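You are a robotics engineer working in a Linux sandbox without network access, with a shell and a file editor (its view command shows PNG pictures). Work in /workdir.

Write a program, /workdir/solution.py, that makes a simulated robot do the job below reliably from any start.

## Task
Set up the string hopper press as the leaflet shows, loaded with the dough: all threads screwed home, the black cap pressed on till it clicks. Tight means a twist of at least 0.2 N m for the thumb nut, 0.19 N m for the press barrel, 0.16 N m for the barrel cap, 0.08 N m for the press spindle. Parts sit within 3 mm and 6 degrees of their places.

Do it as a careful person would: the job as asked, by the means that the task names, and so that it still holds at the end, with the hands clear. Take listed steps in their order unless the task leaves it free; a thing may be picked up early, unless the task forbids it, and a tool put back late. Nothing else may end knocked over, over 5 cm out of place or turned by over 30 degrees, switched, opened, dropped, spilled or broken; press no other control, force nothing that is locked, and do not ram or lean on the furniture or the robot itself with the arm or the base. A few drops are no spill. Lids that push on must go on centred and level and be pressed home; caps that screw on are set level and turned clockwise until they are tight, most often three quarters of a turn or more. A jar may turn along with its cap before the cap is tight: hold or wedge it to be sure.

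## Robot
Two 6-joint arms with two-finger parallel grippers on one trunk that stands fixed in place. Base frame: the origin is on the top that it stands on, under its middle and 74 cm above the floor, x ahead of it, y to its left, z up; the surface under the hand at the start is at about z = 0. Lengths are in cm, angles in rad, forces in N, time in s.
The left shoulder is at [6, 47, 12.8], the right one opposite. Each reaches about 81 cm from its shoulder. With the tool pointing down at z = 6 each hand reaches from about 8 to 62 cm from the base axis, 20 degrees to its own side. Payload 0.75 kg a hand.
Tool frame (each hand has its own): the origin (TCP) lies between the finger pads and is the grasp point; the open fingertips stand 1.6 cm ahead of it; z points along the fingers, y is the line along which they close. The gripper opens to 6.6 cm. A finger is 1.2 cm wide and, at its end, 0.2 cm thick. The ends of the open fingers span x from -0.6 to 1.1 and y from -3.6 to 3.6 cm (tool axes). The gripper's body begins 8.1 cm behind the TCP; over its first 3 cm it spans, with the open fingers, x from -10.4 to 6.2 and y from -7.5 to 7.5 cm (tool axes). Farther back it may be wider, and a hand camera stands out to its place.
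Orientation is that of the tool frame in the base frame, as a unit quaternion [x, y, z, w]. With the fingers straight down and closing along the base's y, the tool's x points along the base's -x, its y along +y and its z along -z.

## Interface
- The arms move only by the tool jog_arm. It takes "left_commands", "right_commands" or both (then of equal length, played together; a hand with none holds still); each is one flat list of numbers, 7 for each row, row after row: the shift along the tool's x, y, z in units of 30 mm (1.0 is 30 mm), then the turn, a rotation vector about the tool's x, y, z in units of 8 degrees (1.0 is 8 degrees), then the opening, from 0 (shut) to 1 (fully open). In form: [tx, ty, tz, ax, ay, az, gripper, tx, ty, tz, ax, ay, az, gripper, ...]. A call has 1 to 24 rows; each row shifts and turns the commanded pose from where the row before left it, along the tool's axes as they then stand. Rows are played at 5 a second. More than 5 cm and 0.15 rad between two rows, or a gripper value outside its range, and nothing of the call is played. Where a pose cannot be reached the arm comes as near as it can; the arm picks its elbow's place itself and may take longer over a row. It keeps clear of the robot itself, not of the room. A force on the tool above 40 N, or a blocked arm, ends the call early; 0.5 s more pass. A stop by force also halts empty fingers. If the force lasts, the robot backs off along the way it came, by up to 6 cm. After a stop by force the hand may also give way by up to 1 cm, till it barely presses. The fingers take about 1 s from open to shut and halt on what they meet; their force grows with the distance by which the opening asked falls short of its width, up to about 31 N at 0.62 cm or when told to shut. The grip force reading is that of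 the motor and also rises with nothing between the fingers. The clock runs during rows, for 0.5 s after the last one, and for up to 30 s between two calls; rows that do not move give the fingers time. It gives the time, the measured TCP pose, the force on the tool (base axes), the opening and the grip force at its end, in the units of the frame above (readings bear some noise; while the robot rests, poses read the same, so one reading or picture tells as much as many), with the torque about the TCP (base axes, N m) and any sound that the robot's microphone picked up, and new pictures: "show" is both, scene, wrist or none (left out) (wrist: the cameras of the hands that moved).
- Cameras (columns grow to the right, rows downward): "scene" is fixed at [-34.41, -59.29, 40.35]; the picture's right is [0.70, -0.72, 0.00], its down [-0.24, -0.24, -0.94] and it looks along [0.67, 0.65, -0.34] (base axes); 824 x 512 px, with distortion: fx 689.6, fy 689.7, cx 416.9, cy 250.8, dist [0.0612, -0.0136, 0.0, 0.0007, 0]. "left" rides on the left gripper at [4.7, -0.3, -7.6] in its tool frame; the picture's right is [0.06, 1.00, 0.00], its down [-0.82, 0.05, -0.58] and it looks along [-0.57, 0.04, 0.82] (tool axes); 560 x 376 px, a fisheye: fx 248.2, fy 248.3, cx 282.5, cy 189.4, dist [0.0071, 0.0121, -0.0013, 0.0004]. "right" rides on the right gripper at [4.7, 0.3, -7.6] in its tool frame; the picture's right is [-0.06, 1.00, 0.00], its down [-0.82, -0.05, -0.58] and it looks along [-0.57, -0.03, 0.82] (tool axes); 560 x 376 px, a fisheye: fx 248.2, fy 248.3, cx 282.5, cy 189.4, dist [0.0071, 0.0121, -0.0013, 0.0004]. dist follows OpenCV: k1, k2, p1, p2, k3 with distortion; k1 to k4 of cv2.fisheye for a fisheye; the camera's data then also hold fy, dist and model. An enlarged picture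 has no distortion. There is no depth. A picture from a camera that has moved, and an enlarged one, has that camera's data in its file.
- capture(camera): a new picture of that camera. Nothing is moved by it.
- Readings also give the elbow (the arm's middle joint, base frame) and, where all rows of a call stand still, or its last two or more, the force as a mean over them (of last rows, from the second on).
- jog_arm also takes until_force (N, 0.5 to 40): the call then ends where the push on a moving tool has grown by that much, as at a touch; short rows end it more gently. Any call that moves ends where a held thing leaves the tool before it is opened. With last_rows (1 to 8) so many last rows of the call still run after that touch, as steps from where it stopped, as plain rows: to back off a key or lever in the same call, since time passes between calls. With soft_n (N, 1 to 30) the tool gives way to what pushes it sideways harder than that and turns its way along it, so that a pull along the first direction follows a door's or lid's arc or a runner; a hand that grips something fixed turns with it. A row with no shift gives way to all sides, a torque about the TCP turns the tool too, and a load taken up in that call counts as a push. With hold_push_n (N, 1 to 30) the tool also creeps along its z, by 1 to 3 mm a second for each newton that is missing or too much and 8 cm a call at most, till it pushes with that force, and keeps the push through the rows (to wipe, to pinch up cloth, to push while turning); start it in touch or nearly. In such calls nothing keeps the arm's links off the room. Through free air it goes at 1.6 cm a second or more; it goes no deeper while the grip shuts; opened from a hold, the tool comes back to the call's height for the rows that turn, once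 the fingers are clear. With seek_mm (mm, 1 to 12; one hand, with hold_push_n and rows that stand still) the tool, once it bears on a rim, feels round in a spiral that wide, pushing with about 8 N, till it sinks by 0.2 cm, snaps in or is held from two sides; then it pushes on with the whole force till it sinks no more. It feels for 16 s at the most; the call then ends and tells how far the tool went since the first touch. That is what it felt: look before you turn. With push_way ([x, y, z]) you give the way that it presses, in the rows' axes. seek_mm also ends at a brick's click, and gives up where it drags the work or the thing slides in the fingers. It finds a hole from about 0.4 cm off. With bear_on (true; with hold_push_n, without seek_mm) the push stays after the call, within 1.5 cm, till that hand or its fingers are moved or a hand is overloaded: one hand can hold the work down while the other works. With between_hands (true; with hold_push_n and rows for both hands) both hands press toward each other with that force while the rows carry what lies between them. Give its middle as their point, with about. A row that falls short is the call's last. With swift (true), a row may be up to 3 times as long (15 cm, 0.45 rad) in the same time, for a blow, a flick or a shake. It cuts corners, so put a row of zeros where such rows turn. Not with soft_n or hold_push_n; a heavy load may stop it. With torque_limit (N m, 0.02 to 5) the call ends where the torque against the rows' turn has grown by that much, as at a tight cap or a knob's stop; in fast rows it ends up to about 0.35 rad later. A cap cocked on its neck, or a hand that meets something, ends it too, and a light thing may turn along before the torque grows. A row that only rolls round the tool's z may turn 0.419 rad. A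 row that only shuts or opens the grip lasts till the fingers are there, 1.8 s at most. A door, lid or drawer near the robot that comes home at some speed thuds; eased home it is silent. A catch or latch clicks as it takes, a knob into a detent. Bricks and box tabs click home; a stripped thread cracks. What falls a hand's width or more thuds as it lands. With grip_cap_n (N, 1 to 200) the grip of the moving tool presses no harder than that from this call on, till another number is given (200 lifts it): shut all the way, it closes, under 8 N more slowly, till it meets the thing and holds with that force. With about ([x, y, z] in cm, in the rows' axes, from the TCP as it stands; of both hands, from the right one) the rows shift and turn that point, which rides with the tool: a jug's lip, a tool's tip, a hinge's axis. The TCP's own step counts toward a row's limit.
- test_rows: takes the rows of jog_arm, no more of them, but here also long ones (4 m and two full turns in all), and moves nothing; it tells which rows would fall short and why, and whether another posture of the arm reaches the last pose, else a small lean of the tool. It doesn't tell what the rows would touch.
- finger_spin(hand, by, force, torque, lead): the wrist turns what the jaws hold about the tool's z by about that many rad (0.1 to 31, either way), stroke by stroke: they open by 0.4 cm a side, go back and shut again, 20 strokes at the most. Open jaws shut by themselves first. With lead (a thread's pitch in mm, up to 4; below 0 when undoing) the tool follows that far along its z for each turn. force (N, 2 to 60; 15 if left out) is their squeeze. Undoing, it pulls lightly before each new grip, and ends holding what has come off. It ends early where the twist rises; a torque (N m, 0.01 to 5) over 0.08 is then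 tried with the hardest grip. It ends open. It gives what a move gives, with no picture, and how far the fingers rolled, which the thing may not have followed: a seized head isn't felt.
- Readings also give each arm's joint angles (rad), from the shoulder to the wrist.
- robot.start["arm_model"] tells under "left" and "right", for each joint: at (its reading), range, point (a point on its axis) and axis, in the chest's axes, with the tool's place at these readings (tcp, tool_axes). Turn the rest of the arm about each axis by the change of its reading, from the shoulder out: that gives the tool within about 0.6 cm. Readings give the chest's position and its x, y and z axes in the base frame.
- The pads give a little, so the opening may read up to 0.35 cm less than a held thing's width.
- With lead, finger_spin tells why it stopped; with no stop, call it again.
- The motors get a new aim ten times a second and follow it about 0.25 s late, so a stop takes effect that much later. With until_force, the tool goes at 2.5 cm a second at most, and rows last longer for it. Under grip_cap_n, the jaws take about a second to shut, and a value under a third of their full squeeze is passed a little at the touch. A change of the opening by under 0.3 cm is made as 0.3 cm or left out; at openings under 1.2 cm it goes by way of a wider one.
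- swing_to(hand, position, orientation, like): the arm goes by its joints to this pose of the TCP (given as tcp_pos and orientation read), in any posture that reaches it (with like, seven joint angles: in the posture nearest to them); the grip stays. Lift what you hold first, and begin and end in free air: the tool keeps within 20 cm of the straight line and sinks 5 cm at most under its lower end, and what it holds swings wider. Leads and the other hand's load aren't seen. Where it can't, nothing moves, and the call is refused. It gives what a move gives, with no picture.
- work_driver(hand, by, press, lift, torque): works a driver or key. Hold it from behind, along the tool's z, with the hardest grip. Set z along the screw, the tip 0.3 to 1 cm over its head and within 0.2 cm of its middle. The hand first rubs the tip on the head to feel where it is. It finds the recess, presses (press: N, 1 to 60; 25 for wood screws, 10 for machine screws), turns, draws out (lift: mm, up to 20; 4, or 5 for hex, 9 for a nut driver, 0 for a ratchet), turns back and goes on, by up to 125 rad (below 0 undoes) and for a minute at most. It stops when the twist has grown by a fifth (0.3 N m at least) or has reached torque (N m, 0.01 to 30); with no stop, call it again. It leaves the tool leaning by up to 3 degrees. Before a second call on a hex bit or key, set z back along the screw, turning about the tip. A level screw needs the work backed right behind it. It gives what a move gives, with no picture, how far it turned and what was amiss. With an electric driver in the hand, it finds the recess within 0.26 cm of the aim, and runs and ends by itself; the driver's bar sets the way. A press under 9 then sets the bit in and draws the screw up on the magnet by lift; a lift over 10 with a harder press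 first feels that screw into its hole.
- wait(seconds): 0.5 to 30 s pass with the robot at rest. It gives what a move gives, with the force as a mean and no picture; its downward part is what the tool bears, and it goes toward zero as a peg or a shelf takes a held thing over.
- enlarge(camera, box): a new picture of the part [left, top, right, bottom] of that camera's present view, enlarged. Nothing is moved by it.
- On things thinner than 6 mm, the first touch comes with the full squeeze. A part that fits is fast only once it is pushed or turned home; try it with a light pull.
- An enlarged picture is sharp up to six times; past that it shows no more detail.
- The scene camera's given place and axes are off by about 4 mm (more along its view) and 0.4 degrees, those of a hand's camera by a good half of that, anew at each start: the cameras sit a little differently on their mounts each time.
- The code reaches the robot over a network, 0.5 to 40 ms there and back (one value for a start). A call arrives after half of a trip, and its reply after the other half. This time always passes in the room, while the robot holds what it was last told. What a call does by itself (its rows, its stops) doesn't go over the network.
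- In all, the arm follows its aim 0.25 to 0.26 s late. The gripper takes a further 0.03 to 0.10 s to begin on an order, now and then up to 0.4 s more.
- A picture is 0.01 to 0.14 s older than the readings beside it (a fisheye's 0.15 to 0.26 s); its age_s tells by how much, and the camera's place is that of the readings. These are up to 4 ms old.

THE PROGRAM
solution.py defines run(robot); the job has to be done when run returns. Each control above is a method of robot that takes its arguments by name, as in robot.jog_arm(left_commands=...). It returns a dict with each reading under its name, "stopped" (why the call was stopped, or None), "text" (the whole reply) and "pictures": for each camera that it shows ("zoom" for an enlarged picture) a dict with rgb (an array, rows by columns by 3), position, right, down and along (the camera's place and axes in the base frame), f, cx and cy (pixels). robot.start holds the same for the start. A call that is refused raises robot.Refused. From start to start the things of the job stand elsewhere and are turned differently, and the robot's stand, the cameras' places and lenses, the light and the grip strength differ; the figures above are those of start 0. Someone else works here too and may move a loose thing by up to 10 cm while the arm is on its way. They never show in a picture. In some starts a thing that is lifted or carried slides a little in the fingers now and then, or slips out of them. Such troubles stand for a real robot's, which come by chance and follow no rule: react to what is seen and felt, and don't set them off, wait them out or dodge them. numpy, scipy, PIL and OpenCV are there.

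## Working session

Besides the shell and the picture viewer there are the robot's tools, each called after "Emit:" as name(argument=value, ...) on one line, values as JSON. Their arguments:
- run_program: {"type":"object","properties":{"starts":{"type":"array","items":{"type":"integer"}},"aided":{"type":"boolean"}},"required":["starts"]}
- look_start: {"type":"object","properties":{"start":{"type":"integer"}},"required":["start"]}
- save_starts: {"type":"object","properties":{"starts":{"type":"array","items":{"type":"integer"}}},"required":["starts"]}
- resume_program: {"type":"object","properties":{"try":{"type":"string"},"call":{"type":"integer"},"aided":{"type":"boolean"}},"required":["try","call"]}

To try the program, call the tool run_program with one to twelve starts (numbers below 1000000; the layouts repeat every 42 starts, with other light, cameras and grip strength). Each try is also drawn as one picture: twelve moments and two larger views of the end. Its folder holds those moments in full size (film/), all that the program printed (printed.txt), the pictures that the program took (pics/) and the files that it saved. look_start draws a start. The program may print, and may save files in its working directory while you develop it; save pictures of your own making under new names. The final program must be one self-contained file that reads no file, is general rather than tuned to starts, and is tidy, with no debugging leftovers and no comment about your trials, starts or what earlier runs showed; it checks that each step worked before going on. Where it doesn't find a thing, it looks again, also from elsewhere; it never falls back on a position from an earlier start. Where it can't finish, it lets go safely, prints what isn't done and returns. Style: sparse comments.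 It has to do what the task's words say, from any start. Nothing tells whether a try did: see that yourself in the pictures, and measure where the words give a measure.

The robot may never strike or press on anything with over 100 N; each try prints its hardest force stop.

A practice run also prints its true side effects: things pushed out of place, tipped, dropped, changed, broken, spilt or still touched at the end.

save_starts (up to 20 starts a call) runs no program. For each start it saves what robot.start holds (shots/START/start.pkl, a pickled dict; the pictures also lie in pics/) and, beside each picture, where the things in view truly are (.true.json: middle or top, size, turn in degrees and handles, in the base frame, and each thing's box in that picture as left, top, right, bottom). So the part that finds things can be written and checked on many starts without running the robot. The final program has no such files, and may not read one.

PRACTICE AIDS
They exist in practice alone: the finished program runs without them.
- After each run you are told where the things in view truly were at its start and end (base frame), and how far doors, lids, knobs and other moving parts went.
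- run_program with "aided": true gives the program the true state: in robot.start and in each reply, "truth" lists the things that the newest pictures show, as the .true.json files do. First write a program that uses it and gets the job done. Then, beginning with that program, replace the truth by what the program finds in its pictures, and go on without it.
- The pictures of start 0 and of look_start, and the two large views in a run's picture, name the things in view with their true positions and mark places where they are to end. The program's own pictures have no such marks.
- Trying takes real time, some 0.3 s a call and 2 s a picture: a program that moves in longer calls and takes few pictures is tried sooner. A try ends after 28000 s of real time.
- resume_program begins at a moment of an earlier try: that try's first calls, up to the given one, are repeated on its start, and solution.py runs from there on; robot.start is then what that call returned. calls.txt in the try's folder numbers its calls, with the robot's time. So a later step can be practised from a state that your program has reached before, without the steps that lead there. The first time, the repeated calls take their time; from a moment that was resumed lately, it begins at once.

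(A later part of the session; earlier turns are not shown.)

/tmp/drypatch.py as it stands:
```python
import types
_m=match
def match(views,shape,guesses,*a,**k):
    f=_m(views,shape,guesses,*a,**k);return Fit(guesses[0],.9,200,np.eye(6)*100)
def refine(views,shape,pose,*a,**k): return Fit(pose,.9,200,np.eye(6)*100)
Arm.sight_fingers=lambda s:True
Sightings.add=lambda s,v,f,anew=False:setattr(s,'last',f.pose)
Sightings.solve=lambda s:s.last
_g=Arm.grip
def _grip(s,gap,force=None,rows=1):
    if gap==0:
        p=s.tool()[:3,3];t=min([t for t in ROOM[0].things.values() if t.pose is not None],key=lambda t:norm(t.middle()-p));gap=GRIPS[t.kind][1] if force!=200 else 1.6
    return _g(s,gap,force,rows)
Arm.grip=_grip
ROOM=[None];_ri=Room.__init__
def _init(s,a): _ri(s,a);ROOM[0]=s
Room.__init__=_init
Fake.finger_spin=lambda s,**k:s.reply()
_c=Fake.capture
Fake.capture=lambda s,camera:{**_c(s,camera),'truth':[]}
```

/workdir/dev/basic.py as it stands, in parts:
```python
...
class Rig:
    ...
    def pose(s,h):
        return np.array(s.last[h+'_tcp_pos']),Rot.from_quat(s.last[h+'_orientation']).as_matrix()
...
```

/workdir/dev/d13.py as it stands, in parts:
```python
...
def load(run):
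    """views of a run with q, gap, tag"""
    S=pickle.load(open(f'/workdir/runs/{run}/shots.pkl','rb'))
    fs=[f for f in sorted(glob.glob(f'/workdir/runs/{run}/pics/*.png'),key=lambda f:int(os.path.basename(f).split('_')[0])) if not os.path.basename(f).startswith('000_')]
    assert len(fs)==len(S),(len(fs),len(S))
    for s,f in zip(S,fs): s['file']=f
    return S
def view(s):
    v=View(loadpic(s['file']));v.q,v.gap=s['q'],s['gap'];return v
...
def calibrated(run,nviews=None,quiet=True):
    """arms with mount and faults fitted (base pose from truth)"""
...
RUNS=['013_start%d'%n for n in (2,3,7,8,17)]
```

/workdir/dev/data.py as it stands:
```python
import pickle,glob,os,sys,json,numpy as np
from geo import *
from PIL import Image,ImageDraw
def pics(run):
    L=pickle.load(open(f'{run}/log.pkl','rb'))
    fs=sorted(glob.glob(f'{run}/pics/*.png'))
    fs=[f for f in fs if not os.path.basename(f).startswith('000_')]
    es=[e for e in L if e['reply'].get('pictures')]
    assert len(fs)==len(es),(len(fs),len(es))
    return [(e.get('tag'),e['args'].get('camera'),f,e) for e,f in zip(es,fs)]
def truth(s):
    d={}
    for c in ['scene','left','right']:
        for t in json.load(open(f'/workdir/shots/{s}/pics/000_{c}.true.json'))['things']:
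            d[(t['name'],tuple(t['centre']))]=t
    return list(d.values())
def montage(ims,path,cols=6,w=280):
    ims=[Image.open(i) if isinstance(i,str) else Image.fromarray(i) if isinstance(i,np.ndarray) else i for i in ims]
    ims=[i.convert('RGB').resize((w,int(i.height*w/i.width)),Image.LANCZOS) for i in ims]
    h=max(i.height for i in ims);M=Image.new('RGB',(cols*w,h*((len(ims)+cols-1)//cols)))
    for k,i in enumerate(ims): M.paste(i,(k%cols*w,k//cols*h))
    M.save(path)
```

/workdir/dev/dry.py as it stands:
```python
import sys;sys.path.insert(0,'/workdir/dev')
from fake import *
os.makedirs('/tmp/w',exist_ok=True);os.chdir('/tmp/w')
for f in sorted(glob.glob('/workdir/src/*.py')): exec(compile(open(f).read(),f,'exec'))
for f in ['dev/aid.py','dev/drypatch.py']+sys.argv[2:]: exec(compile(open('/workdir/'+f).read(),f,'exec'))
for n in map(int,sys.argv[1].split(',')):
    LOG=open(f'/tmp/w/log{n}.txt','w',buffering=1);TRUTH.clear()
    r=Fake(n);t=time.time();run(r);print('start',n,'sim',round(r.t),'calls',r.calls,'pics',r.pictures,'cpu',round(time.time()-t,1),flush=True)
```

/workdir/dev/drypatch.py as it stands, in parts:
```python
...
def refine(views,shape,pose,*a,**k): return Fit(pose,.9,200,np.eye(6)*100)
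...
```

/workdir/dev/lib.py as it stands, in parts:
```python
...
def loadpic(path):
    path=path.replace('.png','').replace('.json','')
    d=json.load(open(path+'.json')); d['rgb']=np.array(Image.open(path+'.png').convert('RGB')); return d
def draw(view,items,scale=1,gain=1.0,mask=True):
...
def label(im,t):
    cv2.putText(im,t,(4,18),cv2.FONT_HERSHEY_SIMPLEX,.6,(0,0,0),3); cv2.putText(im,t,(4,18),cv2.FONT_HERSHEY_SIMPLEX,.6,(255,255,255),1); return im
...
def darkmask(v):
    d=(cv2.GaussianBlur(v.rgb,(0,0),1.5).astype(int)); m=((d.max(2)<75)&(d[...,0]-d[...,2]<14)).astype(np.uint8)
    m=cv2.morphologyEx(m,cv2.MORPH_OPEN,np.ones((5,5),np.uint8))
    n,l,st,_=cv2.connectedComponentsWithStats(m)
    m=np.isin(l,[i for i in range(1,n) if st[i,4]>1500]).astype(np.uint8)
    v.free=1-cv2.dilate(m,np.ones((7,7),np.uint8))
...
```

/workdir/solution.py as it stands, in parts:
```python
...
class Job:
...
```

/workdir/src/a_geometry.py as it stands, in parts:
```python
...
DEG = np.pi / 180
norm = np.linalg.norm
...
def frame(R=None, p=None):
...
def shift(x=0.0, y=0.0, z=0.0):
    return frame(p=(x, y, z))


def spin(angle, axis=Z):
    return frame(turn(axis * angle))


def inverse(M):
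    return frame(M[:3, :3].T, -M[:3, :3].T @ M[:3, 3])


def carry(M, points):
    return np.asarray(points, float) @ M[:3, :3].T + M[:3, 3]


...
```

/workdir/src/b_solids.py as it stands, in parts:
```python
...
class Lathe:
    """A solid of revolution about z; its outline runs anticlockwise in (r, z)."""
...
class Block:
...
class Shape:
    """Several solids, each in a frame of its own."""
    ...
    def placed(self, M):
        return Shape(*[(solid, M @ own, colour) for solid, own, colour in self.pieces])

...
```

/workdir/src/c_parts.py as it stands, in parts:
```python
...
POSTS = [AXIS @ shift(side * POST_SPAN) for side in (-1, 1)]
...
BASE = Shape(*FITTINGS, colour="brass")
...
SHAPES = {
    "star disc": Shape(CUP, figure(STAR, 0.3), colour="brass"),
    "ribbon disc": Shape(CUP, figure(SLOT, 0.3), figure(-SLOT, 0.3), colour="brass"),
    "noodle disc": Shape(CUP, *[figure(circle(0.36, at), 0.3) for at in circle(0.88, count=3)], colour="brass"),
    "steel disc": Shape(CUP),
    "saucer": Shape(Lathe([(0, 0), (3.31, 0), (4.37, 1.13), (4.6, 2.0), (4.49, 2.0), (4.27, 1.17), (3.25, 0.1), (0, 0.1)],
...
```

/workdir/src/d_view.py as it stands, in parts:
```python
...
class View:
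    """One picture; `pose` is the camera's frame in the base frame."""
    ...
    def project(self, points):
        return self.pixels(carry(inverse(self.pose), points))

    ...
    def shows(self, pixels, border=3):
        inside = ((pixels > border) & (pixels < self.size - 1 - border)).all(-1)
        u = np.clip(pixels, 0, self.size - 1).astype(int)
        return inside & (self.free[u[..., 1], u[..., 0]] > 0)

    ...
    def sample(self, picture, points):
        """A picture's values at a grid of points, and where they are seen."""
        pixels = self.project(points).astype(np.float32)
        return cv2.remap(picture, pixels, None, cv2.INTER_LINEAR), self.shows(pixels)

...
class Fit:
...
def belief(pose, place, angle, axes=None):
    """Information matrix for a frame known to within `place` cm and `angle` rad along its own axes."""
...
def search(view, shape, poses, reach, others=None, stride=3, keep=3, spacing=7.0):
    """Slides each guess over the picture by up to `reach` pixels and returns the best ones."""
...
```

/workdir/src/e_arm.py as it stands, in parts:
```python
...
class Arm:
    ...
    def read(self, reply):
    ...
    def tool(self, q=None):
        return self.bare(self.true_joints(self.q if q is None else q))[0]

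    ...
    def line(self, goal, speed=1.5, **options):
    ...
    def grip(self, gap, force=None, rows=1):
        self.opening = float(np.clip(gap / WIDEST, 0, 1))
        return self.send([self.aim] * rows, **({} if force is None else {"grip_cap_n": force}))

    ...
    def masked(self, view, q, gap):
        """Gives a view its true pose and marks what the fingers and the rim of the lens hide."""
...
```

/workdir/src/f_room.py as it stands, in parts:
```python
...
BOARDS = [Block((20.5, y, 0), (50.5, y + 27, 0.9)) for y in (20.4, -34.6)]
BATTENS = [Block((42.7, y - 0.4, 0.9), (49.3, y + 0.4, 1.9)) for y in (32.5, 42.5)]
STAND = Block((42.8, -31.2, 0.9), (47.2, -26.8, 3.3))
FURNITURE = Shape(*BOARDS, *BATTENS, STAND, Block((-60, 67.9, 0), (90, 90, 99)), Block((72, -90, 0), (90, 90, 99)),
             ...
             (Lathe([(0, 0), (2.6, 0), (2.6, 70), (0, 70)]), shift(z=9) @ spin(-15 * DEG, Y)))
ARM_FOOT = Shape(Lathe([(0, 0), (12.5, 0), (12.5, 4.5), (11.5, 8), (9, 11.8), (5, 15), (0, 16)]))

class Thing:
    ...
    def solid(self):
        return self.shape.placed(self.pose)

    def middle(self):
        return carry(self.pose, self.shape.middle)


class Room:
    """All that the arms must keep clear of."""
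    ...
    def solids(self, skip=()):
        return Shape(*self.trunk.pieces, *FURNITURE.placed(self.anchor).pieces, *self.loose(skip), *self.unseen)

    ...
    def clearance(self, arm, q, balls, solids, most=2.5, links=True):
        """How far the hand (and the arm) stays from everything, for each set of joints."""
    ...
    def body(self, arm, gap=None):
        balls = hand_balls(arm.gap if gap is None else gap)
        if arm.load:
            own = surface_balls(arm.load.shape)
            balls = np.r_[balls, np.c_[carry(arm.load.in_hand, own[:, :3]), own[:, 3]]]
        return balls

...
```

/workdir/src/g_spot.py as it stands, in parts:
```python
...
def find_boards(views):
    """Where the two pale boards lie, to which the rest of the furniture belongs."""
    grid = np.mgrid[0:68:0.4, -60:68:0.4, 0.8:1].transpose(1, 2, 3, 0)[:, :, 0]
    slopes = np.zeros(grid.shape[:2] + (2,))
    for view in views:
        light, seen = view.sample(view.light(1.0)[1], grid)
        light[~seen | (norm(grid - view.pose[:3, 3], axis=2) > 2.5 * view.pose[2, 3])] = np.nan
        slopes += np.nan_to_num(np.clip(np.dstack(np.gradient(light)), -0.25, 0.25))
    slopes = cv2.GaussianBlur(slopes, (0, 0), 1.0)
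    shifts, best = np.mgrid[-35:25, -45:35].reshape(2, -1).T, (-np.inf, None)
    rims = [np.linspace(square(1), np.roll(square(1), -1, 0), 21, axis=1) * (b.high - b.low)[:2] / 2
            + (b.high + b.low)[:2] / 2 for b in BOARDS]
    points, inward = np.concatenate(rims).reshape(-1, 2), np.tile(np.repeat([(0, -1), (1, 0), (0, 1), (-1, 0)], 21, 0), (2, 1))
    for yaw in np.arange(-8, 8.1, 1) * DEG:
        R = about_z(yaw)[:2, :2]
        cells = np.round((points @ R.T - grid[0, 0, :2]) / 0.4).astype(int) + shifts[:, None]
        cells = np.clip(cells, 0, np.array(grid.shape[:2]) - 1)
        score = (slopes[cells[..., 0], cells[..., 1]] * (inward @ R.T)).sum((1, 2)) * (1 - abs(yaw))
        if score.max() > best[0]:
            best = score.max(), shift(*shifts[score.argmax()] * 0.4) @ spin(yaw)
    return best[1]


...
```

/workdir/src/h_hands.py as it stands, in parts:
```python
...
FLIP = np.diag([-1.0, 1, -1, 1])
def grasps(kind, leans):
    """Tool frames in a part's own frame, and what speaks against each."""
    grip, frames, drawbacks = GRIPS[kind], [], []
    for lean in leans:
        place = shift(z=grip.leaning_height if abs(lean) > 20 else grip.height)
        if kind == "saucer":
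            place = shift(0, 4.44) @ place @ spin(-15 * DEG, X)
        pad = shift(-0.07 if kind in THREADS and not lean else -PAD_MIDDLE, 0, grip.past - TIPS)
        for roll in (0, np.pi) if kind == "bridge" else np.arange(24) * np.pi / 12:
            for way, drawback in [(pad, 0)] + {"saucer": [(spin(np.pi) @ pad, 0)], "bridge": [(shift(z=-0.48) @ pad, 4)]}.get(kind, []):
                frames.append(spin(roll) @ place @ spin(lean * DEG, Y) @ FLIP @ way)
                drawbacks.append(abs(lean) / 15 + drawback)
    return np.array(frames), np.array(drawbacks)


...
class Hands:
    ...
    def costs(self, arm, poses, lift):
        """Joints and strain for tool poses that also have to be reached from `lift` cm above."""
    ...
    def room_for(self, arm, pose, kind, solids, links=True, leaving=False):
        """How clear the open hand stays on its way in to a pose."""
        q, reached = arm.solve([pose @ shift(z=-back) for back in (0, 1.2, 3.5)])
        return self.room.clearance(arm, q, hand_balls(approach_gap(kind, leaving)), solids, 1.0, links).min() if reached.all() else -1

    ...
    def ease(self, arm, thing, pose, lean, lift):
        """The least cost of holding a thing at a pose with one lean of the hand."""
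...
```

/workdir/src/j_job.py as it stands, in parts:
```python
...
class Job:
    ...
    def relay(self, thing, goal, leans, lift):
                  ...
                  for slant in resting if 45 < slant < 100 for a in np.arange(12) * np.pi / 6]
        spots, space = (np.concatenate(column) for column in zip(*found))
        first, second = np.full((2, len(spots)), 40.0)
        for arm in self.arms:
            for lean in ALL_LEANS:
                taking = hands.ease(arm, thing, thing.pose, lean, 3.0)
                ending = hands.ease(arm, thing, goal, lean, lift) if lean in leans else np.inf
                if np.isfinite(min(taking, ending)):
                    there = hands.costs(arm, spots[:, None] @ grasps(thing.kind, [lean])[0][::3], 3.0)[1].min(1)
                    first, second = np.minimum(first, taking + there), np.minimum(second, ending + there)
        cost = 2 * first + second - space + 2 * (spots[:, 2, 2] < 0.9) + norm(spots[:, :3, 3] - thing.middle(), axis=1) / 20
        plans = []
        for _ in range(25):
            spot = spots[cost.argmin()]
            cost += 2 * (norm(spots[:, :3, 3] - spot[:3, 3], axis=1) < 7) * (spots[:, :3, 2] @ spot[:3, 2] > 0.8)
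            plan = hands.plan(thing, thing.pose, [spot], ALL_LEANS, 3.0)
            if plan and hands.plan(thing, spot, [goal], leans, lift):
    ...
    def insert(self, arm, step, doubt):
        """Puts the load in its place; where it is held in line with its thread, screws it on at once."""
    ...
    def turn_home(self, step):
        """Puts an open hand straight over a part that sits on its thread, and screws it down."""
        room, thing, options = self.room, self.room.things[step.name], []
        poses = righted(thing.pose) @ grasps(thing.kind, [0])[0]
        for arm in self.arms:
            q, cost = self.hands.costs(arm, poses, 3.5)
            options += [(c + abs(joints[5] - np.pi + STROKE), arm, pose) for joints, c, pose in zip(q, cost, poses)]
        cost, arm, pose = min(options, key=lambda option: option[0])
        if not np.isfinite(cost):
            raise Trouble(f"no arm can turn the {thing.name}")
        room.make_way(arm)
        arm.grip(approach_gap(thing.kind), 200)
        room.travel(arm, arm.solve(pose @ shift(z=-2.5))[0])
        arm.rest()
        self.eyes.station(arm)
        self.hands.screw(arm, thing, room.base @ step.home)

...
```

```bash
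cd /workdir && cat > dev/why.py <<'E'
def _why(s,thing,goal,leans,lift):
    h=s.hands;room=s.room
    print(' ',thing.name,thing.middle().round(1),'axis',thing.pose[:3,2],'anchor',room.anchor[:2,3],'goal',goal[:3,3].round(1),'near',[(t.name,round(norm(t.middle()-thing.middle()),1)) for t in room.things.values() if t is not thing and t.pose is not None and norm(t.middle()-thing.middle())<8])
    for arm in s.arms:
        out=[]
        for lean in ALL_LEANS:
            F,_=grasps(thing.kind,[lean]);c=h.costs(arm,thing.pose@F,3.)[1];ok=np.flatnonzero(np.isfinite(c))
            if len(ok):
                so=room.solids([thing])
                out.append('%d:%d own%.1f hand%.1f all%.1f'%(lean,len(ok),max(h.room_for(arm,thing.pose@F[k],thing.kind,thing.solid(),False) for k in ok),max(h.room_for(arm,thing.pose@F[k],thing.kind,so,False) for k in ok),max(h.room_for(arm,thing.pose@F[k],thing.kind,so) for k in ok)))
        print('   ',arm.hand,out[:7],'end',[l for l in leans if np.isfinite(h.ease(arm,thing,goal,l,lift))])
    raise SystemExit
Job.relay=_why
E
for n in 1 5 9 12 15 18 19; do echo start $n; python dev/dry.py $n dev/why.py | cut -c1-330; done
```

```text
start 1
  dough [ 15.9 -35.9   1.6] axis [ 1.   -0.03  0.02] anchor [  0. -10.] goal [18.4 -2.2  8.2] near [('spindle', np.float64(7.4))]
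    left [] end [0, 15, -15, 30, -30, 45, -45, 55, -55]
    right ['30:4 own0.5 hand-0.8 all-0.8', '-30:5 own-2.6 hand-2.6 all-2.6', '45:6 own0.4 hand-0.5 all-0.5', '-45:7 own0.2 hand-0.4 all-0.4', '55:6 own0.4 hand-0.2 all-0.2', '-55:7 own0.2 hand-0.2 all-0.2', '70:6 own0.4 hand-0.5 all-0.5'] end [0, 15, -15, 30, -30, 45, -45, 55, -55]
start 5
  ribbon disc [14.9 36.5  0.6] axis [0. 0. 1.] anchor [  0. -10.] goal [ 22.1 -12.2   2.2] near []
    left ['0:22 own0.3 hand-2.0 all-2.7', '15:24 own0.1 hand0.1 all0.1', '-15:22 own0.2 hand-0.7 all-0.7', '30:20 own-0.1 hand-0.1 all-0.1', '-30:18 own0.0 hand-0.6 all-0.6', '45:18 own-0.2 hand-0.2 all-0.2', '-45:14 own-0.0 hand-1.1 all-1.1'] end [15, -15]
    right [] end [0, 15, -15]
start 9
  barrel [ 45.7 -17.    3.6] axis [ 0.79  0.61 -0.07] anchor [0. 0.] goal [15.7  5.1  7.5] near []
    left [] end [0, 15, -15, 30, -30, 45, -45, 55, -55]
    right ['70:2 own-1.0 hand-1.0 all-1.0', '-70:6 own-1.0 hand-1.0 all-1.0', '90:5 own0.7 hand0.9 all0.9', '-90:7 own0.7 hand1.0 all1.0', '110:6 own0.7 hand0.7 all0.7', '-110:7 own0.7 hand1.0 all1.0', '135:6 own0.7 hand0.6 all0.6'] end [15, -15, 30, -30, 45, -45, 55, -55]
start 12
  ribbon disc [18.7 44.1  1.5] axis [0. 0. 1.] anchor [-5.  0.] goal [14.6  5.4  2.2] near []
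    left ['0:23 own0.7 hand-2.3 all-2.3', '15:24 own0.7 hand-0.4 all-0.4', '-15:22 own0.7 hand-1.2 all-1.2', '30:20 own0.7 hand-0.3 all-0.3', '-30:17 own0.7 hand-1.3 all-1.3', '45:19 own0.7 hand-1.0 all-1.0', '-45:15 own0.7 hand-1.8 all-1.8'] end [0, 15, -15]
    right [] end [0, 15, -15]
start 15
  spindle [ 42.  -28.7   2.2] axis [-0.58  0.8   0.16] anchor [-5.  0.] goal [23.7  4.2 15.9] near [('black cap', np.float64(7.1))]
    left [] end [0, 15, -15, 30, -30, 45, -45, 55, -55]
    right ['15:1 own0.1 hand-1.5 all-1.5', '-15:1 own-3.6 hand-3.6 all-3.6', '30:6 own0.7 hand-0.7 all-0.7', '-30:7 own0.6 hand-1.1 all-1.1', '45:7 own0.7 hand-0.7 all-0.7', '-45:7 own0.7 hand-0.7 all-0.7', '55:7 own0.7 hand-0.7 all-0.7'] end [15, -15, 30, -30, 45, -45, 55, -55]
start 18
  dough [ 11.4 -32.6   1.6] axis [1.   0.05 0.  ] anchor [-5.  0.] goal [23.5  3.4  8.2] near []
    left [] end [0, 15, -15, 30, -30, 45, -45, 55, -55]
    right ['30:4 own0.3 hand-1.6 all-1.6', '-30:5 own-2.9 hand-2.9 all-2.9', '45:6 own0.4 hand-1.2 all-1.2', '-45:7 own0.2 hand-1.3 all-1.3', '55:6 own0.4 hand-0.2 all-0.2', '-55:7 own0.2 hand-0.4 all-0.4', '70:7 own0.4 hand-0.2 all-0.2'] end [0, 15, -15, 30, -30, 45, -45, 55, -55]
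start 19
  first nut [24.2 38.9  1.2] axis [-0.71  0.3   0.64] anchor [  0. -10.] goal [24.5 -4.7  7.5] near []
    left ['30:13 own0.3 hand-0.8 all-0.8', '-30:12 own-0.2 hand-4.4 all-4.4', '45:11 own0.4 hand-0.0 all-0.0', '-45:10 own-0.0 hand-1.5 all-1.5', '55:11 own0.4 hand-0.1 all-0.1', '-55:10 own-0.0 hand-0.0 all-0.0', '70:11 own0.2 hand-0.2 all-0.2'] end [0, 15, -15, -30, -45, -55]
    right [] end [0, 15, -15, -30, -45, -55]
```

```bash
cd /workdir && cat > /tmp/v.py <<'E'
import sys;sys.path.insert(0,'/workdir/dev')
from lib import *
ims=[]
def scene(n):
    d=loadpic(f'/workdir/shots/{n}/pics/000_scene.png');v=View(d);K=np.array([[v.f[0],0,v.centre[0]],[0,v.f[1],v.centre[1]],[0,0,1]])
    v.rgb=cv2.undistort(v.rgb,K,np.array(d['dist']));return v
def crop(v,p,r,items,gain=1.6):
    u=v.project(np.array(p,float));h=int(r*v.f[0]/norm(p-v.pose[:3,3]));k=220/h
    im=draw(v,items,k,gain,False);im=np.pad(im,((400,400),(400,400),(0,0)));c=(u*k+400).astype(int);return im[max(c[1]-170,0):c[1]+170,max(c[0]-220,0):c[0]+220]
for n,p in((15,(42,-28.7,2)),(9,(45,-30,2)),(4,(45,-39,2))):
    v=scene(n);T=truth(n);b=[t for t in T if 'bridge' in t['name']][0];A=shift(*np.round((np.array(b['centre'][:2])-(46,37.5))/5)*5)
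    print(n,[(t['name'],t['centre'],t['tilt']) for t in T if t['name'] in('press spindle','wheel cap')])
    ims.append(label(crop(v,p,13,[(Shape(STAND),A)]),str(n)))
for n in(5,12,0):
    v=scene(n);ims.append(label(crop(v,(6,47,6),20,[(ARM_FOOT,shift(6,47))],2.5),str(n)))
montage(ims,'/tmp/m.png',3,440)
E
python /tmp/v.py
```

```text
15 [('press spindle', [42.0, -28.7, 2.2], 81), ('wheel cap', [41.0, -35.7, 1.7], 0)]
9 [('press spindle', [39.5, -6.8, 1.5], 94), ('wheel cap', [51.5, -32.2, 1.2], 34)]
4 [('press spindle', [22.3, -41.2, 2.2], 80), ('wheel cap', [43.1, -17.5, 1.0], 90)]
```

View /tmp/m.png

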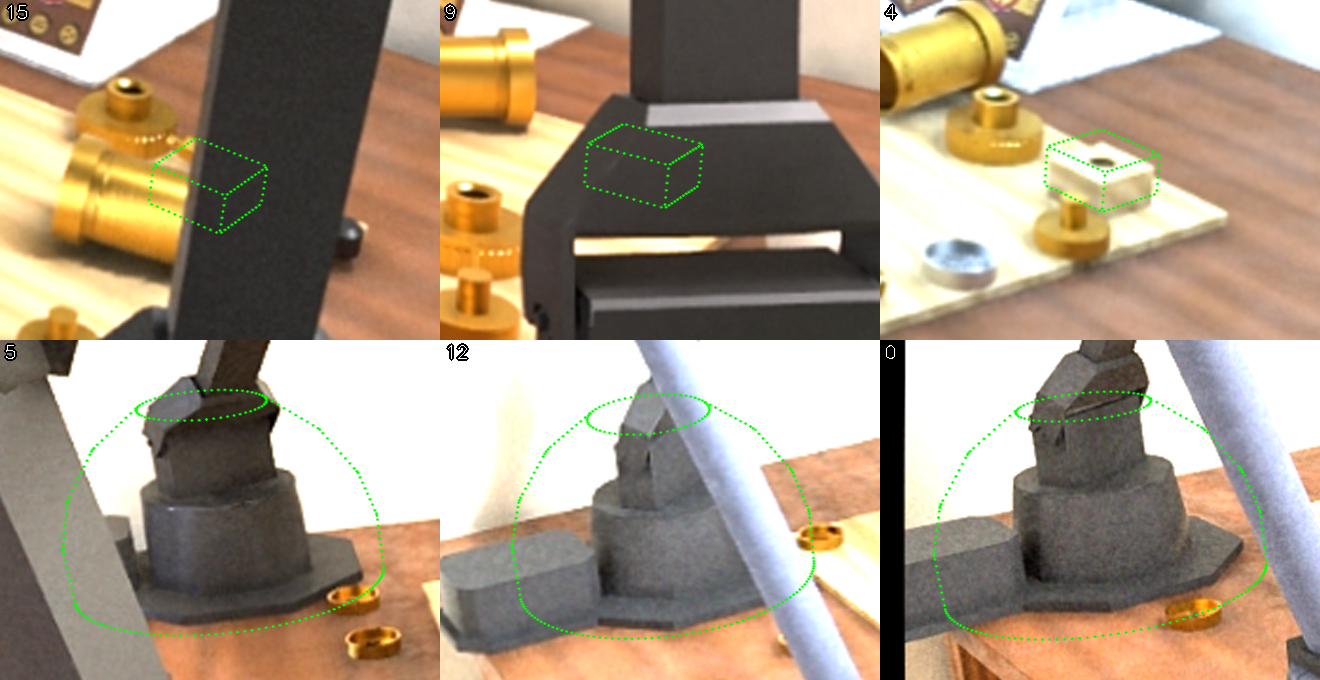

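```bash
cd /workdir && cat > /tmp/v.py <<'E'
import sys;sys.path.insert(0,'/workdir/dev')
from d13 import *
ims=[]
FOOT=Shape(Lathe([(0,0),(7.4,0),(7.4,5),(6.8,8.2),(6,8.2),(6,15),(0,17)]),Block((-10.2,-6,0),(10.2,6,1)),Block((-6,-10.2,0),(6,10.2,1)),Block((-19,-4,0),(0,4,5.5)))
def ortho(v,c,z,half=17,items=()):
    g=np.stack(np.meshgrid(np.linspace(half,-half,408),np.linspace(half,-half,408),indexing='ij'),-1)+c;g=np.dstack([g,np.full((408,408),z)])
    im=np.clip(v.sample(v.rgb,g)[0].astype(float)*2,0,255).astype(np.uint8)
    for k in range(-15,16,5):
        p=int((half-k)*12);cv2.line(im,(p,0),(p,407),(0,255,0),1);cv2.line(im,(0,p),(407,p),(0,255,0),1)
    return im
best=[]
for run in RUNS:
    A,room,S=calibrated(run)
    for s in S:
        if not s['zoom']:
            a=A[s['hand']];a.lens.pose=a.tool(s['q'])@a.mount;c=a.shoulder*(1,1,0)
            u=a.lens.project(c+[(10,0,0),(0,-10*a.side,0),(0,0,0),(7,-7*a.side,0)])
            if a.lens.shows(u,20).all() and u[:,1].max()<290: best.append((norm(a.lens.pose[:2,3]-c[:2])/a.lens.pose[2,3],run,s,a))
best.sort(key=lambda b:b[0]);print([(round(b[0],2),b[1],b[2]['hand']) for b in best[:8]])
for _,run,s,a in best[:2]:
    v=a.masked(view(s),s['q'],s['gap']);ims.append(draw(v,[(FOOT,frame(p=a.shoulder*(1,1,0)))],1,2.0,False));ims.append(ortho(v,a.shoulder[:2],1.0))
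for n in (15,9):
    v=View(loadpic(f'/workdir/shots/{n}/pics/000_right.png'));ims.append(label(draw(v,[(Shape(STAND),shift(-5*(n==15)))],1,1,False),str(n)))
montage(ims,'/tmp/m.png',3,480)
E
python /tmp/v.py
```

```text
[(np.float64(1.1), '013_start2', 'left'), (np.float64(1.11), '013_start3', 'right'), (np.float64(1.14), '013_start2', 'left'), (np.float64(1.21), '013_start3', 'right'), (np.float64(1.25), '013_start17', 'right'), (np.float64(1.27), '013_start7', 'left'), (np.float64(1.36), '013_start3', 'left'), (np.float64(1.4), '013_start7', 'left')]
```

View /tmp/m.png

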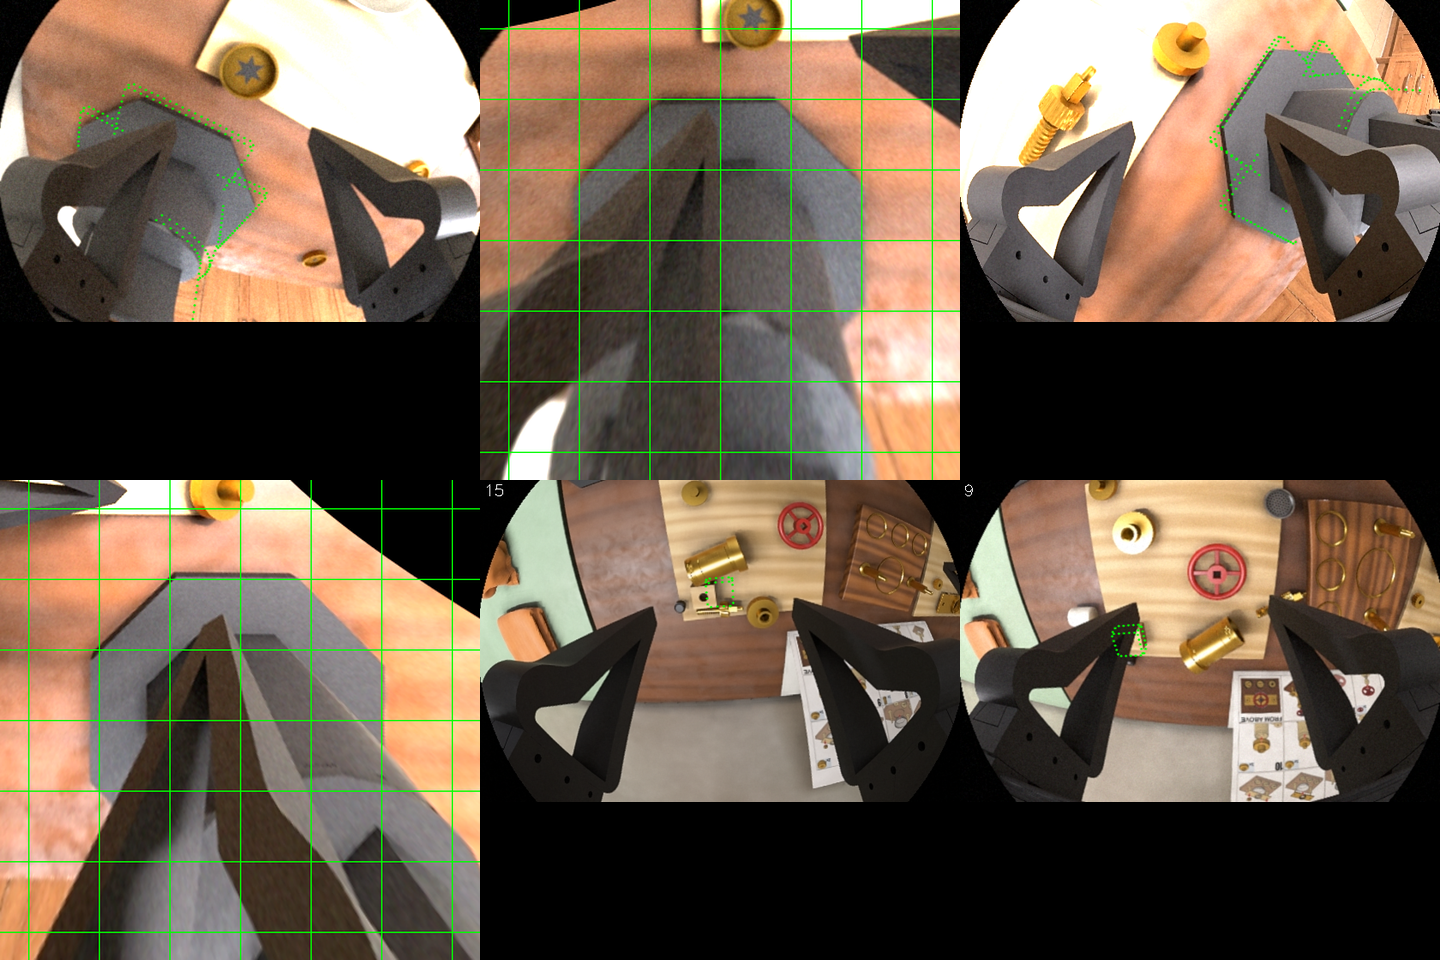

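```bash
cd /workdir && cat > /tmp/v.py <<'E'
import sys;sys.path.insert(0,'/workdir/dev')
from d13 import *
ims=[]
def ortho(v,c,z,half=7):
    g=np.stack(np.meshgrid(np.linspace(half,-half,210),np.linspace(half,-half,210),indexing='ij'),-1)+c;g=np.dstack([g,np.full((210,210),z)])
    im=v.sample(v.rgb,g)[0].copy()
    cv2.rectangle(im,(72,72),(138,138),(0,255,0),1);return im
for n in range(20):
    T=truth(n);b=[t for t in T if 'bridge' in t['name']][0];A=np.round((np.array(b['centre'][:2])-(46,37.5))/5)*5
    v=View(loadpic(f'/workdir/shots/{n}/pics/000_right.png'))
    # turn the camera so that the true boxes' things fit: use the parts' own pixels
    J=json.load(open(f'/workdir/shots/{n}/pics/000_right.true.json'))['things']
    P=np.array([t['centre'] for t in J if max(t['size'])<9]);U=np.array([[(t['box'][0]+t['box'][2])/2,(t['box'][1]+t['box'][3])/2] for t in J if max(t['size'])<9])
    ok=(U>25).all(1)&(U<v.size-25).all(1);P,U=P[ok],U[ok]
    best=None
    for t in J:
        if t['name'] in('hand wheel','barrel cap','press piston','press barrel','wheel cap','dough roll','press base'):
            pass
    k={'hand wheel':'wheel','barrel cap':'cap','press piston':'piston'}
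    sh=[(SHAPES[k[t['name']]],shift(*t['centre'][:2],t['foot_top_z'][0])@spin(t['yaw']*DEG)) for t in J if t['name'] in k and t['tilt']<2]
    bb=[t for t in T if t['name']=='press base'][0];sh.append((BASE,shift(*bb['centre'][:2])@spin(bb['yaw']*DEG)))
    S=Shape(*[p for s,M in sh for p in s.placed(inverse(v.pose)@M).pieces]);darkmask(v)
    G=[v.pose@spin(a) for a in np.arange(-6,7,1.5)*DEG];st=search(v,S,G,30,None,2,3)
    f=max((refine([v],S,s.pose,belief(s.pose,.7,.1),5) for s,_ in st),key=Fit.merit)
    v.pose=v.pose@inverse(f.pose)@v.pose
    ims.append(label(ortho(v,A+(45,-29),3.1),'%d %.2f'%(n,f.score)))
montage(ims,'/tmp/m.png',7,200)
E
python /tmp/v.py
```

```text
Traceback (most recent call last):
  File "/tmp/v.py", line 13, in <module>
    P=np.array([t['centre'] for t in J if max(t['size'])<9]);U=np.array([[(t['box'][0]+t['box'][2])/2,(t['box'][1]+t['box'][3])/2] for t in J if max(t['size'])<9])
                                                                           ~^^^^^^^
KeyError: 'box'
```

View /tmp/m.png

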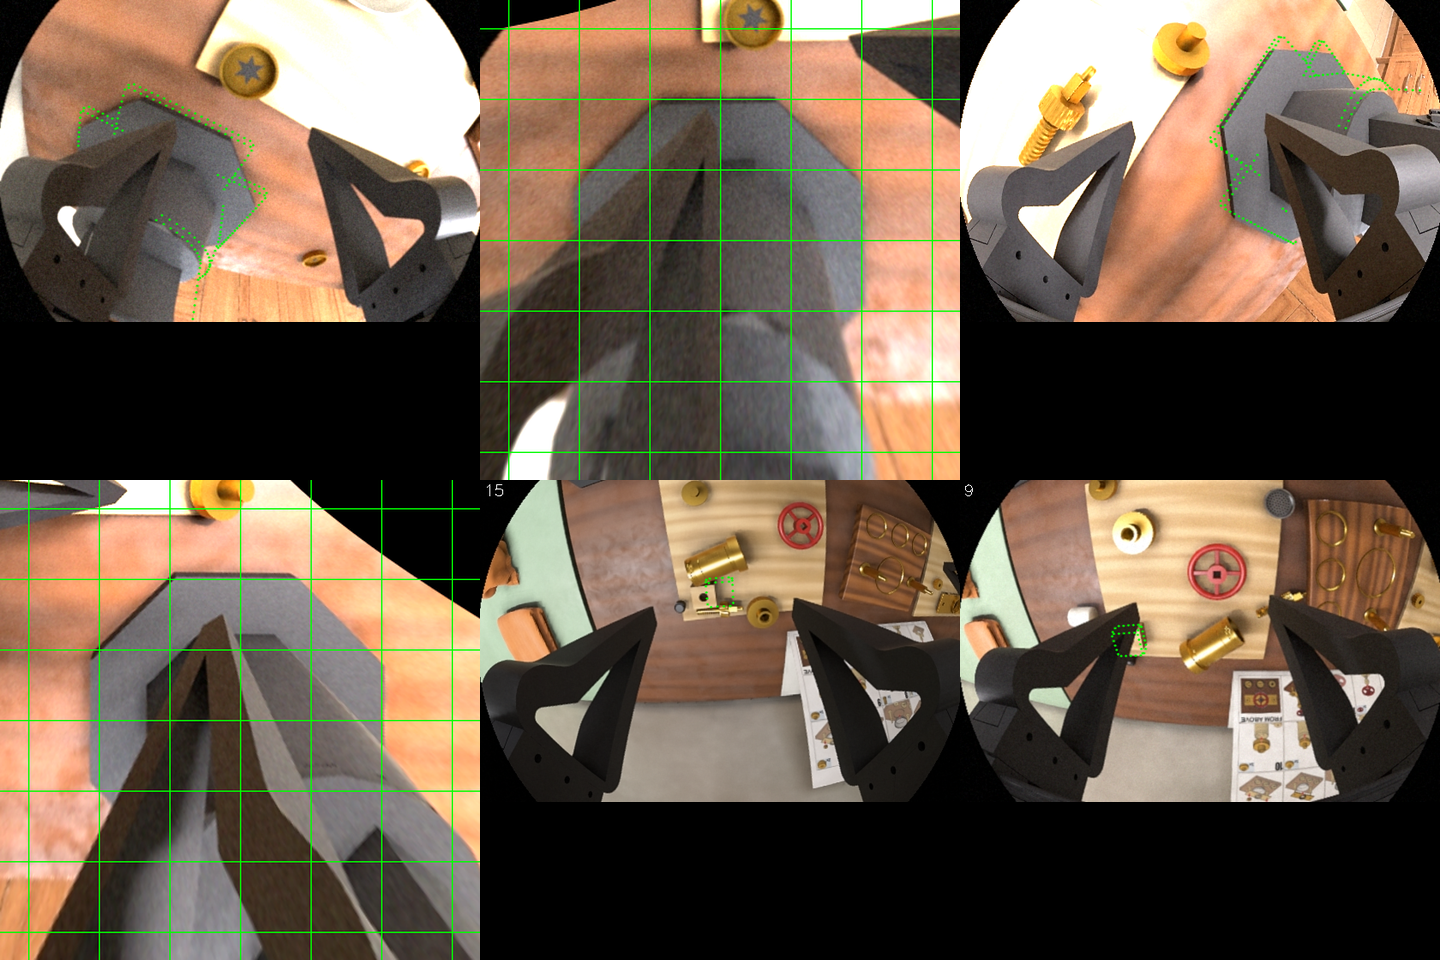

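```bash
cd /workdir && sed -i '13,18d' /tmp/v.py && python /tmp/v.py && echo ok
```

```text
ok
```

View /tmp/m.png

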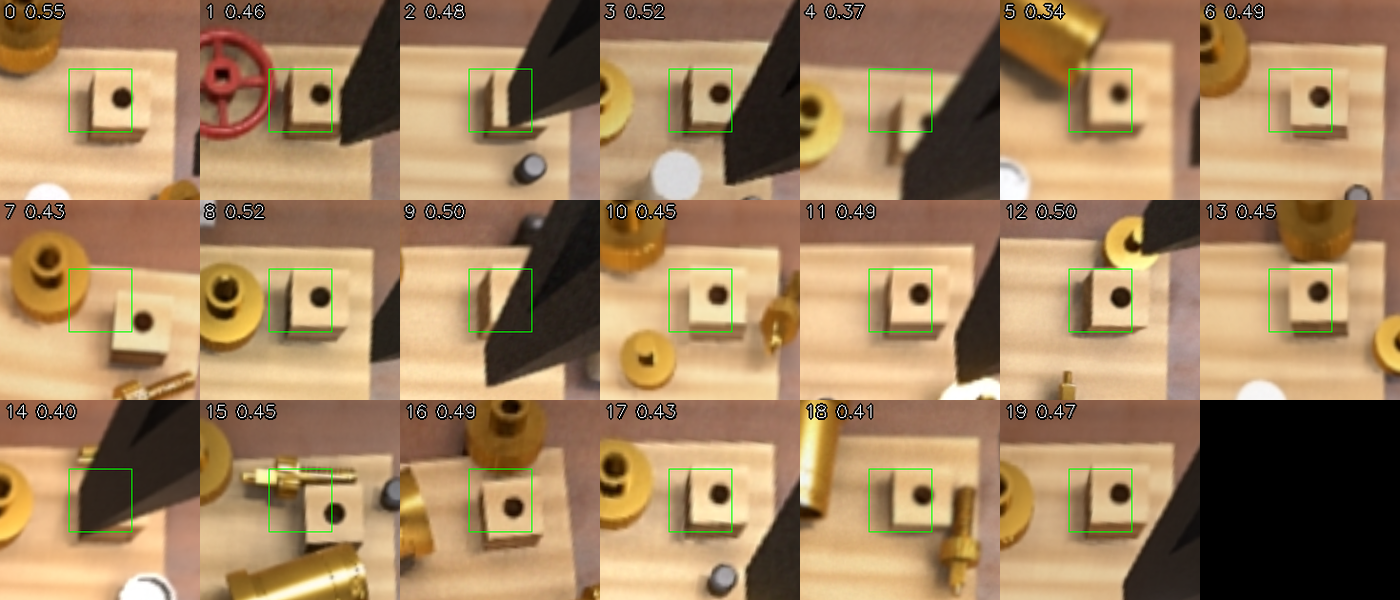

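```bash
cd /workdir && python - <<'E'
def sub(path,a,b,count=1):
    s=open(path).read(); assert a in s,(path,a); open(path,'w').write(s.replace(a,b,count))
sub('src/f_room.py','STAND = Block((42.8, -31.2, 0.9), (47.2, -26.8, 3.3))','STAND = Block((43.1, -32.45, 0.9), (47.2, -28.35, 3.15))')
sub('src/f_room.py','''ARM_FOOT = Shape(Lathe([(0, 0), (12.5, 0), (12.5, 4.5), (11.5, 8), (9, 11.8), (5, 15), (0, 16)]))''',
'''ARM_FOOT = Shape(Lathe([(0, 0), (7.3, 0), (7.3, 8.3), (6.2, 9), (6.2, 15), (0, 17)]), Block((-20, -5, 0), (0, 5, 6)),
                 *[(Block((-10.3, -4.3, 0), (10.3, 4.3, 1.05)), spin(k * np.pi / 4)) for k in range(4)])''')
s=open('src/h_hands.py').read()
a=s.index('        for roll in (0, np.pi) if kind == "bridge"');b=s.index('    return np.array(frames), np.array(drawbacks)')
s=s[:a]+'''        for back in (0, min(0.5, grip.past - 0.1)):
            for half in (0, np.pi) if kind == "saucer" else (0,):
                for roll in (0, np.pi) if kind == "bridge" else np.arange(24) * np.pi / 12:
                    frames.append(spin(roll) @ place @ spin(lean * DEG, Y) @ FLIP @ spin(half) @ pad @ shift(z=-back))
                    drawbacks.append(abs(lean) / 15 + 2.5 * (back > 0))
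'''+s[b:]
open('src/h_hands.py','w').write(s)
sub('src/j_job.py','''grasps(thing.kind, [lean])[0][::3]''','''grasps(thing.kind, [lean])[0][:24:3]''')
sub('src/j_job.py','''grasps(thing.kind, [0])[0]
''','''grasps(thing.kind, [0])[0][:24]
''')
sub('src/g_spot.py','''    return best[1]
''','''    anchor, boards = best[1], Shape(*BOARDS, colour="white")
    return refine(views, boards, anchor, belief(anchor, (1, 1, 0.01), (1e-4, 1e-4, 0.03)), 6.0, finest=1.5).pose
''')
E
cat > /tmp/all.sh <<'E'
cd /workdir; L=${1:-0,1,2,3,4,5,6,7,8,9}; M=${2:-10,11,12,13,14,15,16,17,18,19}
python dev/dry.py $L > /tmp/d1.txt & python dev/dry.py $M > /tmp/d2.txt; wait
for n in $(echo $L,$M | tr , ' '); do grep -E -B1 "relay|TROUBLE|GAVE|Error|invented|station|study views" /tmp/w/log$n.txt | grep -v "^--" | sed "s/^ *[0-9]* #[0-9]* //; s/ cpu.*//; s/SAVED //" | cut -c1-70 | uniq | head -7 | tr '\n' '|' | sed "s/^./$n: &/; s/|$/\n/"; done
E
bash /tmp/all.sh
```

```text
4: barrel|TROUBLE no free way for the arm|black cap|TROUBLE no arm can take the black cap|GAVE UP no arm can take the black cap
9: barrel|relay r [ 33.87 -38.31   2.93] [ 0.5  -0.86 -0.06]|spindle|relay r [37.96 -5.54  0.62] [0.49 0.85 0.17]
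11: base|TROUBLE no arm can pull the base|GAVE UP no arm can pull the base
12: black cap|TROUBLE no arm can take the black cap|GAVE UP no arm can take the black cap
15: spindle|TROUBLE no arm can take the spindle|GAVE UP no arm can take the spindle
18: black cap|study views 1
19: barrel|TROUBLE no free way for the arm
```

```bash
cd /workdir && sed -i 's/^    raise SystemExit/    if thing.name in os.environ.get("WHO",thing.name): raise SystemExit\n    return _rl(s,thing,goal,leans,lift)/; s/^Job.relay=_why/_rl=Job.relay;Job.relay=_why/; s/out\[:7\]/out[:12]/' dev/why.py; for n in 4 12 15; do echo start $n; python dev/dry.py $n dev/why.py | cut -c1-420; done
cat > /tmp/p.py <<'E'
_pp=pull_post
def pull_post(room,eyes,post,step):
    print('base',room.base[:2,3],'post',carry(room.base@POSTS[post],(0,0,0)),'step',step,[ (t.name,t.middle().round()) for t in room.things.values() if norm(t.middle()-carry(room.base@POSTS[post],(0,0,0)))<14]);return _pp(room,eyes,post,step)
UNTIL='star disc'
E
cp /tmp/p.py dev/tmp.py; python dev/dry.py 11 dev/tmp.py | uniq
cat > dev/tmp.py <<'E'
_r=Room.route
def _route(s,arm,goal,margin=1.5):
    try: return _r(s,arm,goal,margin)
    except Trouble:
        print(arm.hand,arm.load and arm.load.name,'from',arm.tool()[:3,3],arm.q,'to',arm.tool(goal)[:3,3],goal,s.clearance(arm,[arm.q,goal],s.body(arm),s.solids()),[f.name for f in traceback.extract_stack()[-5:-1]]);raise
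Room.route=_route
UNTIL='piston'
E
python dev/dry.py 4,19 dev/tmp.py
```

```text
start 4
  black cap [ 43.1 -17.5   1. ] axis [0.1  0.99 0.  ] anchor [  0. -10.] goal [21.5 -2.7 23.3] near []
    left ['30:4 own-0.1 hand-0.1 all-0.1', '-30:4 own-3.2 hand-3.2 all-3.2', '45:2 own-0.4 hand-0.4 all-0.4', '-45:2 own-0.6 hand-0.6 all-0.6', '55:4 own-0.3 hand-0.5 all-0.5', '-55:4 own-0.5 hand-0.5 all-0.5'] end [15, -15, 30, -30]
    right ['30:1 own-1.0 hand-1.0 all-1.0', '45:6 own-0.0 hand-0.1 all-0.1', '-45:8 own-0.2 hand-0.2 all-0.2', '55:5 own0.5 hand-0.1 all-0.1', '-55:8 own0.3 hand-0.1 all-0.1', '70:8 own0.6 hand-0.1 all-0.1', '-70:10 own0.5 hand-0.1 all-0.1', '90:12 own0.7 hand-0.1 all-0.1', '-90:14 own0.7 hand-0.1 all-0.1', '110:12 own0.5 hand-0.4 all-0.4', '-110:14 own0.6 hand-0.3 all-0.3', '135:12 own0.2 hand-0.5 all-0.5'] end [0, 
start 12
  black cap [10.6 -9.6  1. ] axis [0.92 0.37 0.07] anchor [-5.  0.] goal [23.1  4.5 23.3] near []
    left ['30:8 own0.4 hand-2.0 all-3.5', '-30:10 own-1.8 hand-2.6 all-3.5', '45:8 own0.5 hand0.0 all-3.1', '-45:10 own0.3 hand-1.5 all-2.9', '55:8 own0.5 hand0.5 all-1.0', '-55:10 own0.4 hand-2.0 all-2.2', '70:6 own0.7 hand0.7 all0.7', '-70:6 own0.6 hand-0.3 all-0.3', '90:8 own0.7 hand0.8 all0.8', '-90:6 own0.7 hand0.8 all0.8', '110:6 own0.0 hand-2.0 all-2.0', '-110:4 own0.1 hand-2.0 all-2.0'] end [0, 15, -15, 30, -
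    right ['30:12 own0.4 hand-1.0 all-1.0', '-30:14 own-1.0 hand-1.0 all-1.0', '45:12 own0.5 hand0.0 all0.0', '-45:14 own0.3 hand-1.0 all-1.0', '55:12 own0.5 hand0.5 all0.5', '-55:14 own0.4 hand-0.8 all-0.8', '70:12 own0.7 hand0.7 all0.7', '-70:14 own0.6 hand0.1 all0.1', '90:14 own0.7 hand0.8 all0.8', '-90:14 own0.7 hand0.8 all0.8', '110:10 own0.5 hand0.5 all0.5', '-110:10 own0.6 hand0.6 all0.6'] end [15, -15, 30, -3
start 15
  spindle [ 42.  -28.7   2.2] axis [-0.58  0.8   0.16] anchor [-5.  0.] goal [23.7  4.2 15.9] near [('black cap', np.float64(7.1))]
    left [] end [0, 15, -15, 30, -30, 45, -45, 55, -55]
    right ['15:2 own0.3 hand-1.0 all-1.0', '-15:2 own-3.4 hand-3.4 all-3.4', '30:12 own0.7 hand-0.3 all-0.3', '-30:14 own0.7 hand-0.9 all-0.9', '45:14 own0.7 hand-0.2 all-0.2', '-45:14 own0.7 hand-0.4 all-0.4', '55:14 own0.7 hand-0.2 all-0.2', '-55:14 own0.7 hand-0.3 all-0.3', '70:13 own0.7 hand-0.1 all-0.1', '-70:14 own0.7 hand-0.1 all-0.1', '90:14 own0.7 hand-0.1 all-0.1', '-90:14 own0.7 hand-0.1 all-0.1'] end [15,
base [37.6  6.8] post [45.03  4.54  0.  ] step [-9.  0.] []
base [27.46  7.88] post [20.14  5.31  0.  ] step [-10.14  -2.72] []
gave up star disc
start 11 sim 186 calls 100 pics 16 cpu 2.1
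right None from [23.97 -2.98 16.15] [0.99 0.56 1.06 0.47 1.74 1.15] to [21.59 -2.61 18.75] [1.23 0.4  1.16 0.   1.59 0.32] [0.78 0.88] ['<lambda>', 'attempt', 'turn_home', 'travel']
start 4 sim 717 calls 525 pics 130 cpu 4.7
right None from [15.5  -2.1  16.15] [ 1.54  0.57  1.05 -0.43  1.83 -0.98] to [17.45 -3.56 18.75] [1.31 0.32 1.28 0.   1.55 0.41] [0.78 0.88] ['<lambda>', 'attempt', 'turn_home', 'travel']
start 19 sim 707 calls 512 pics 128 cpu 4.7
```

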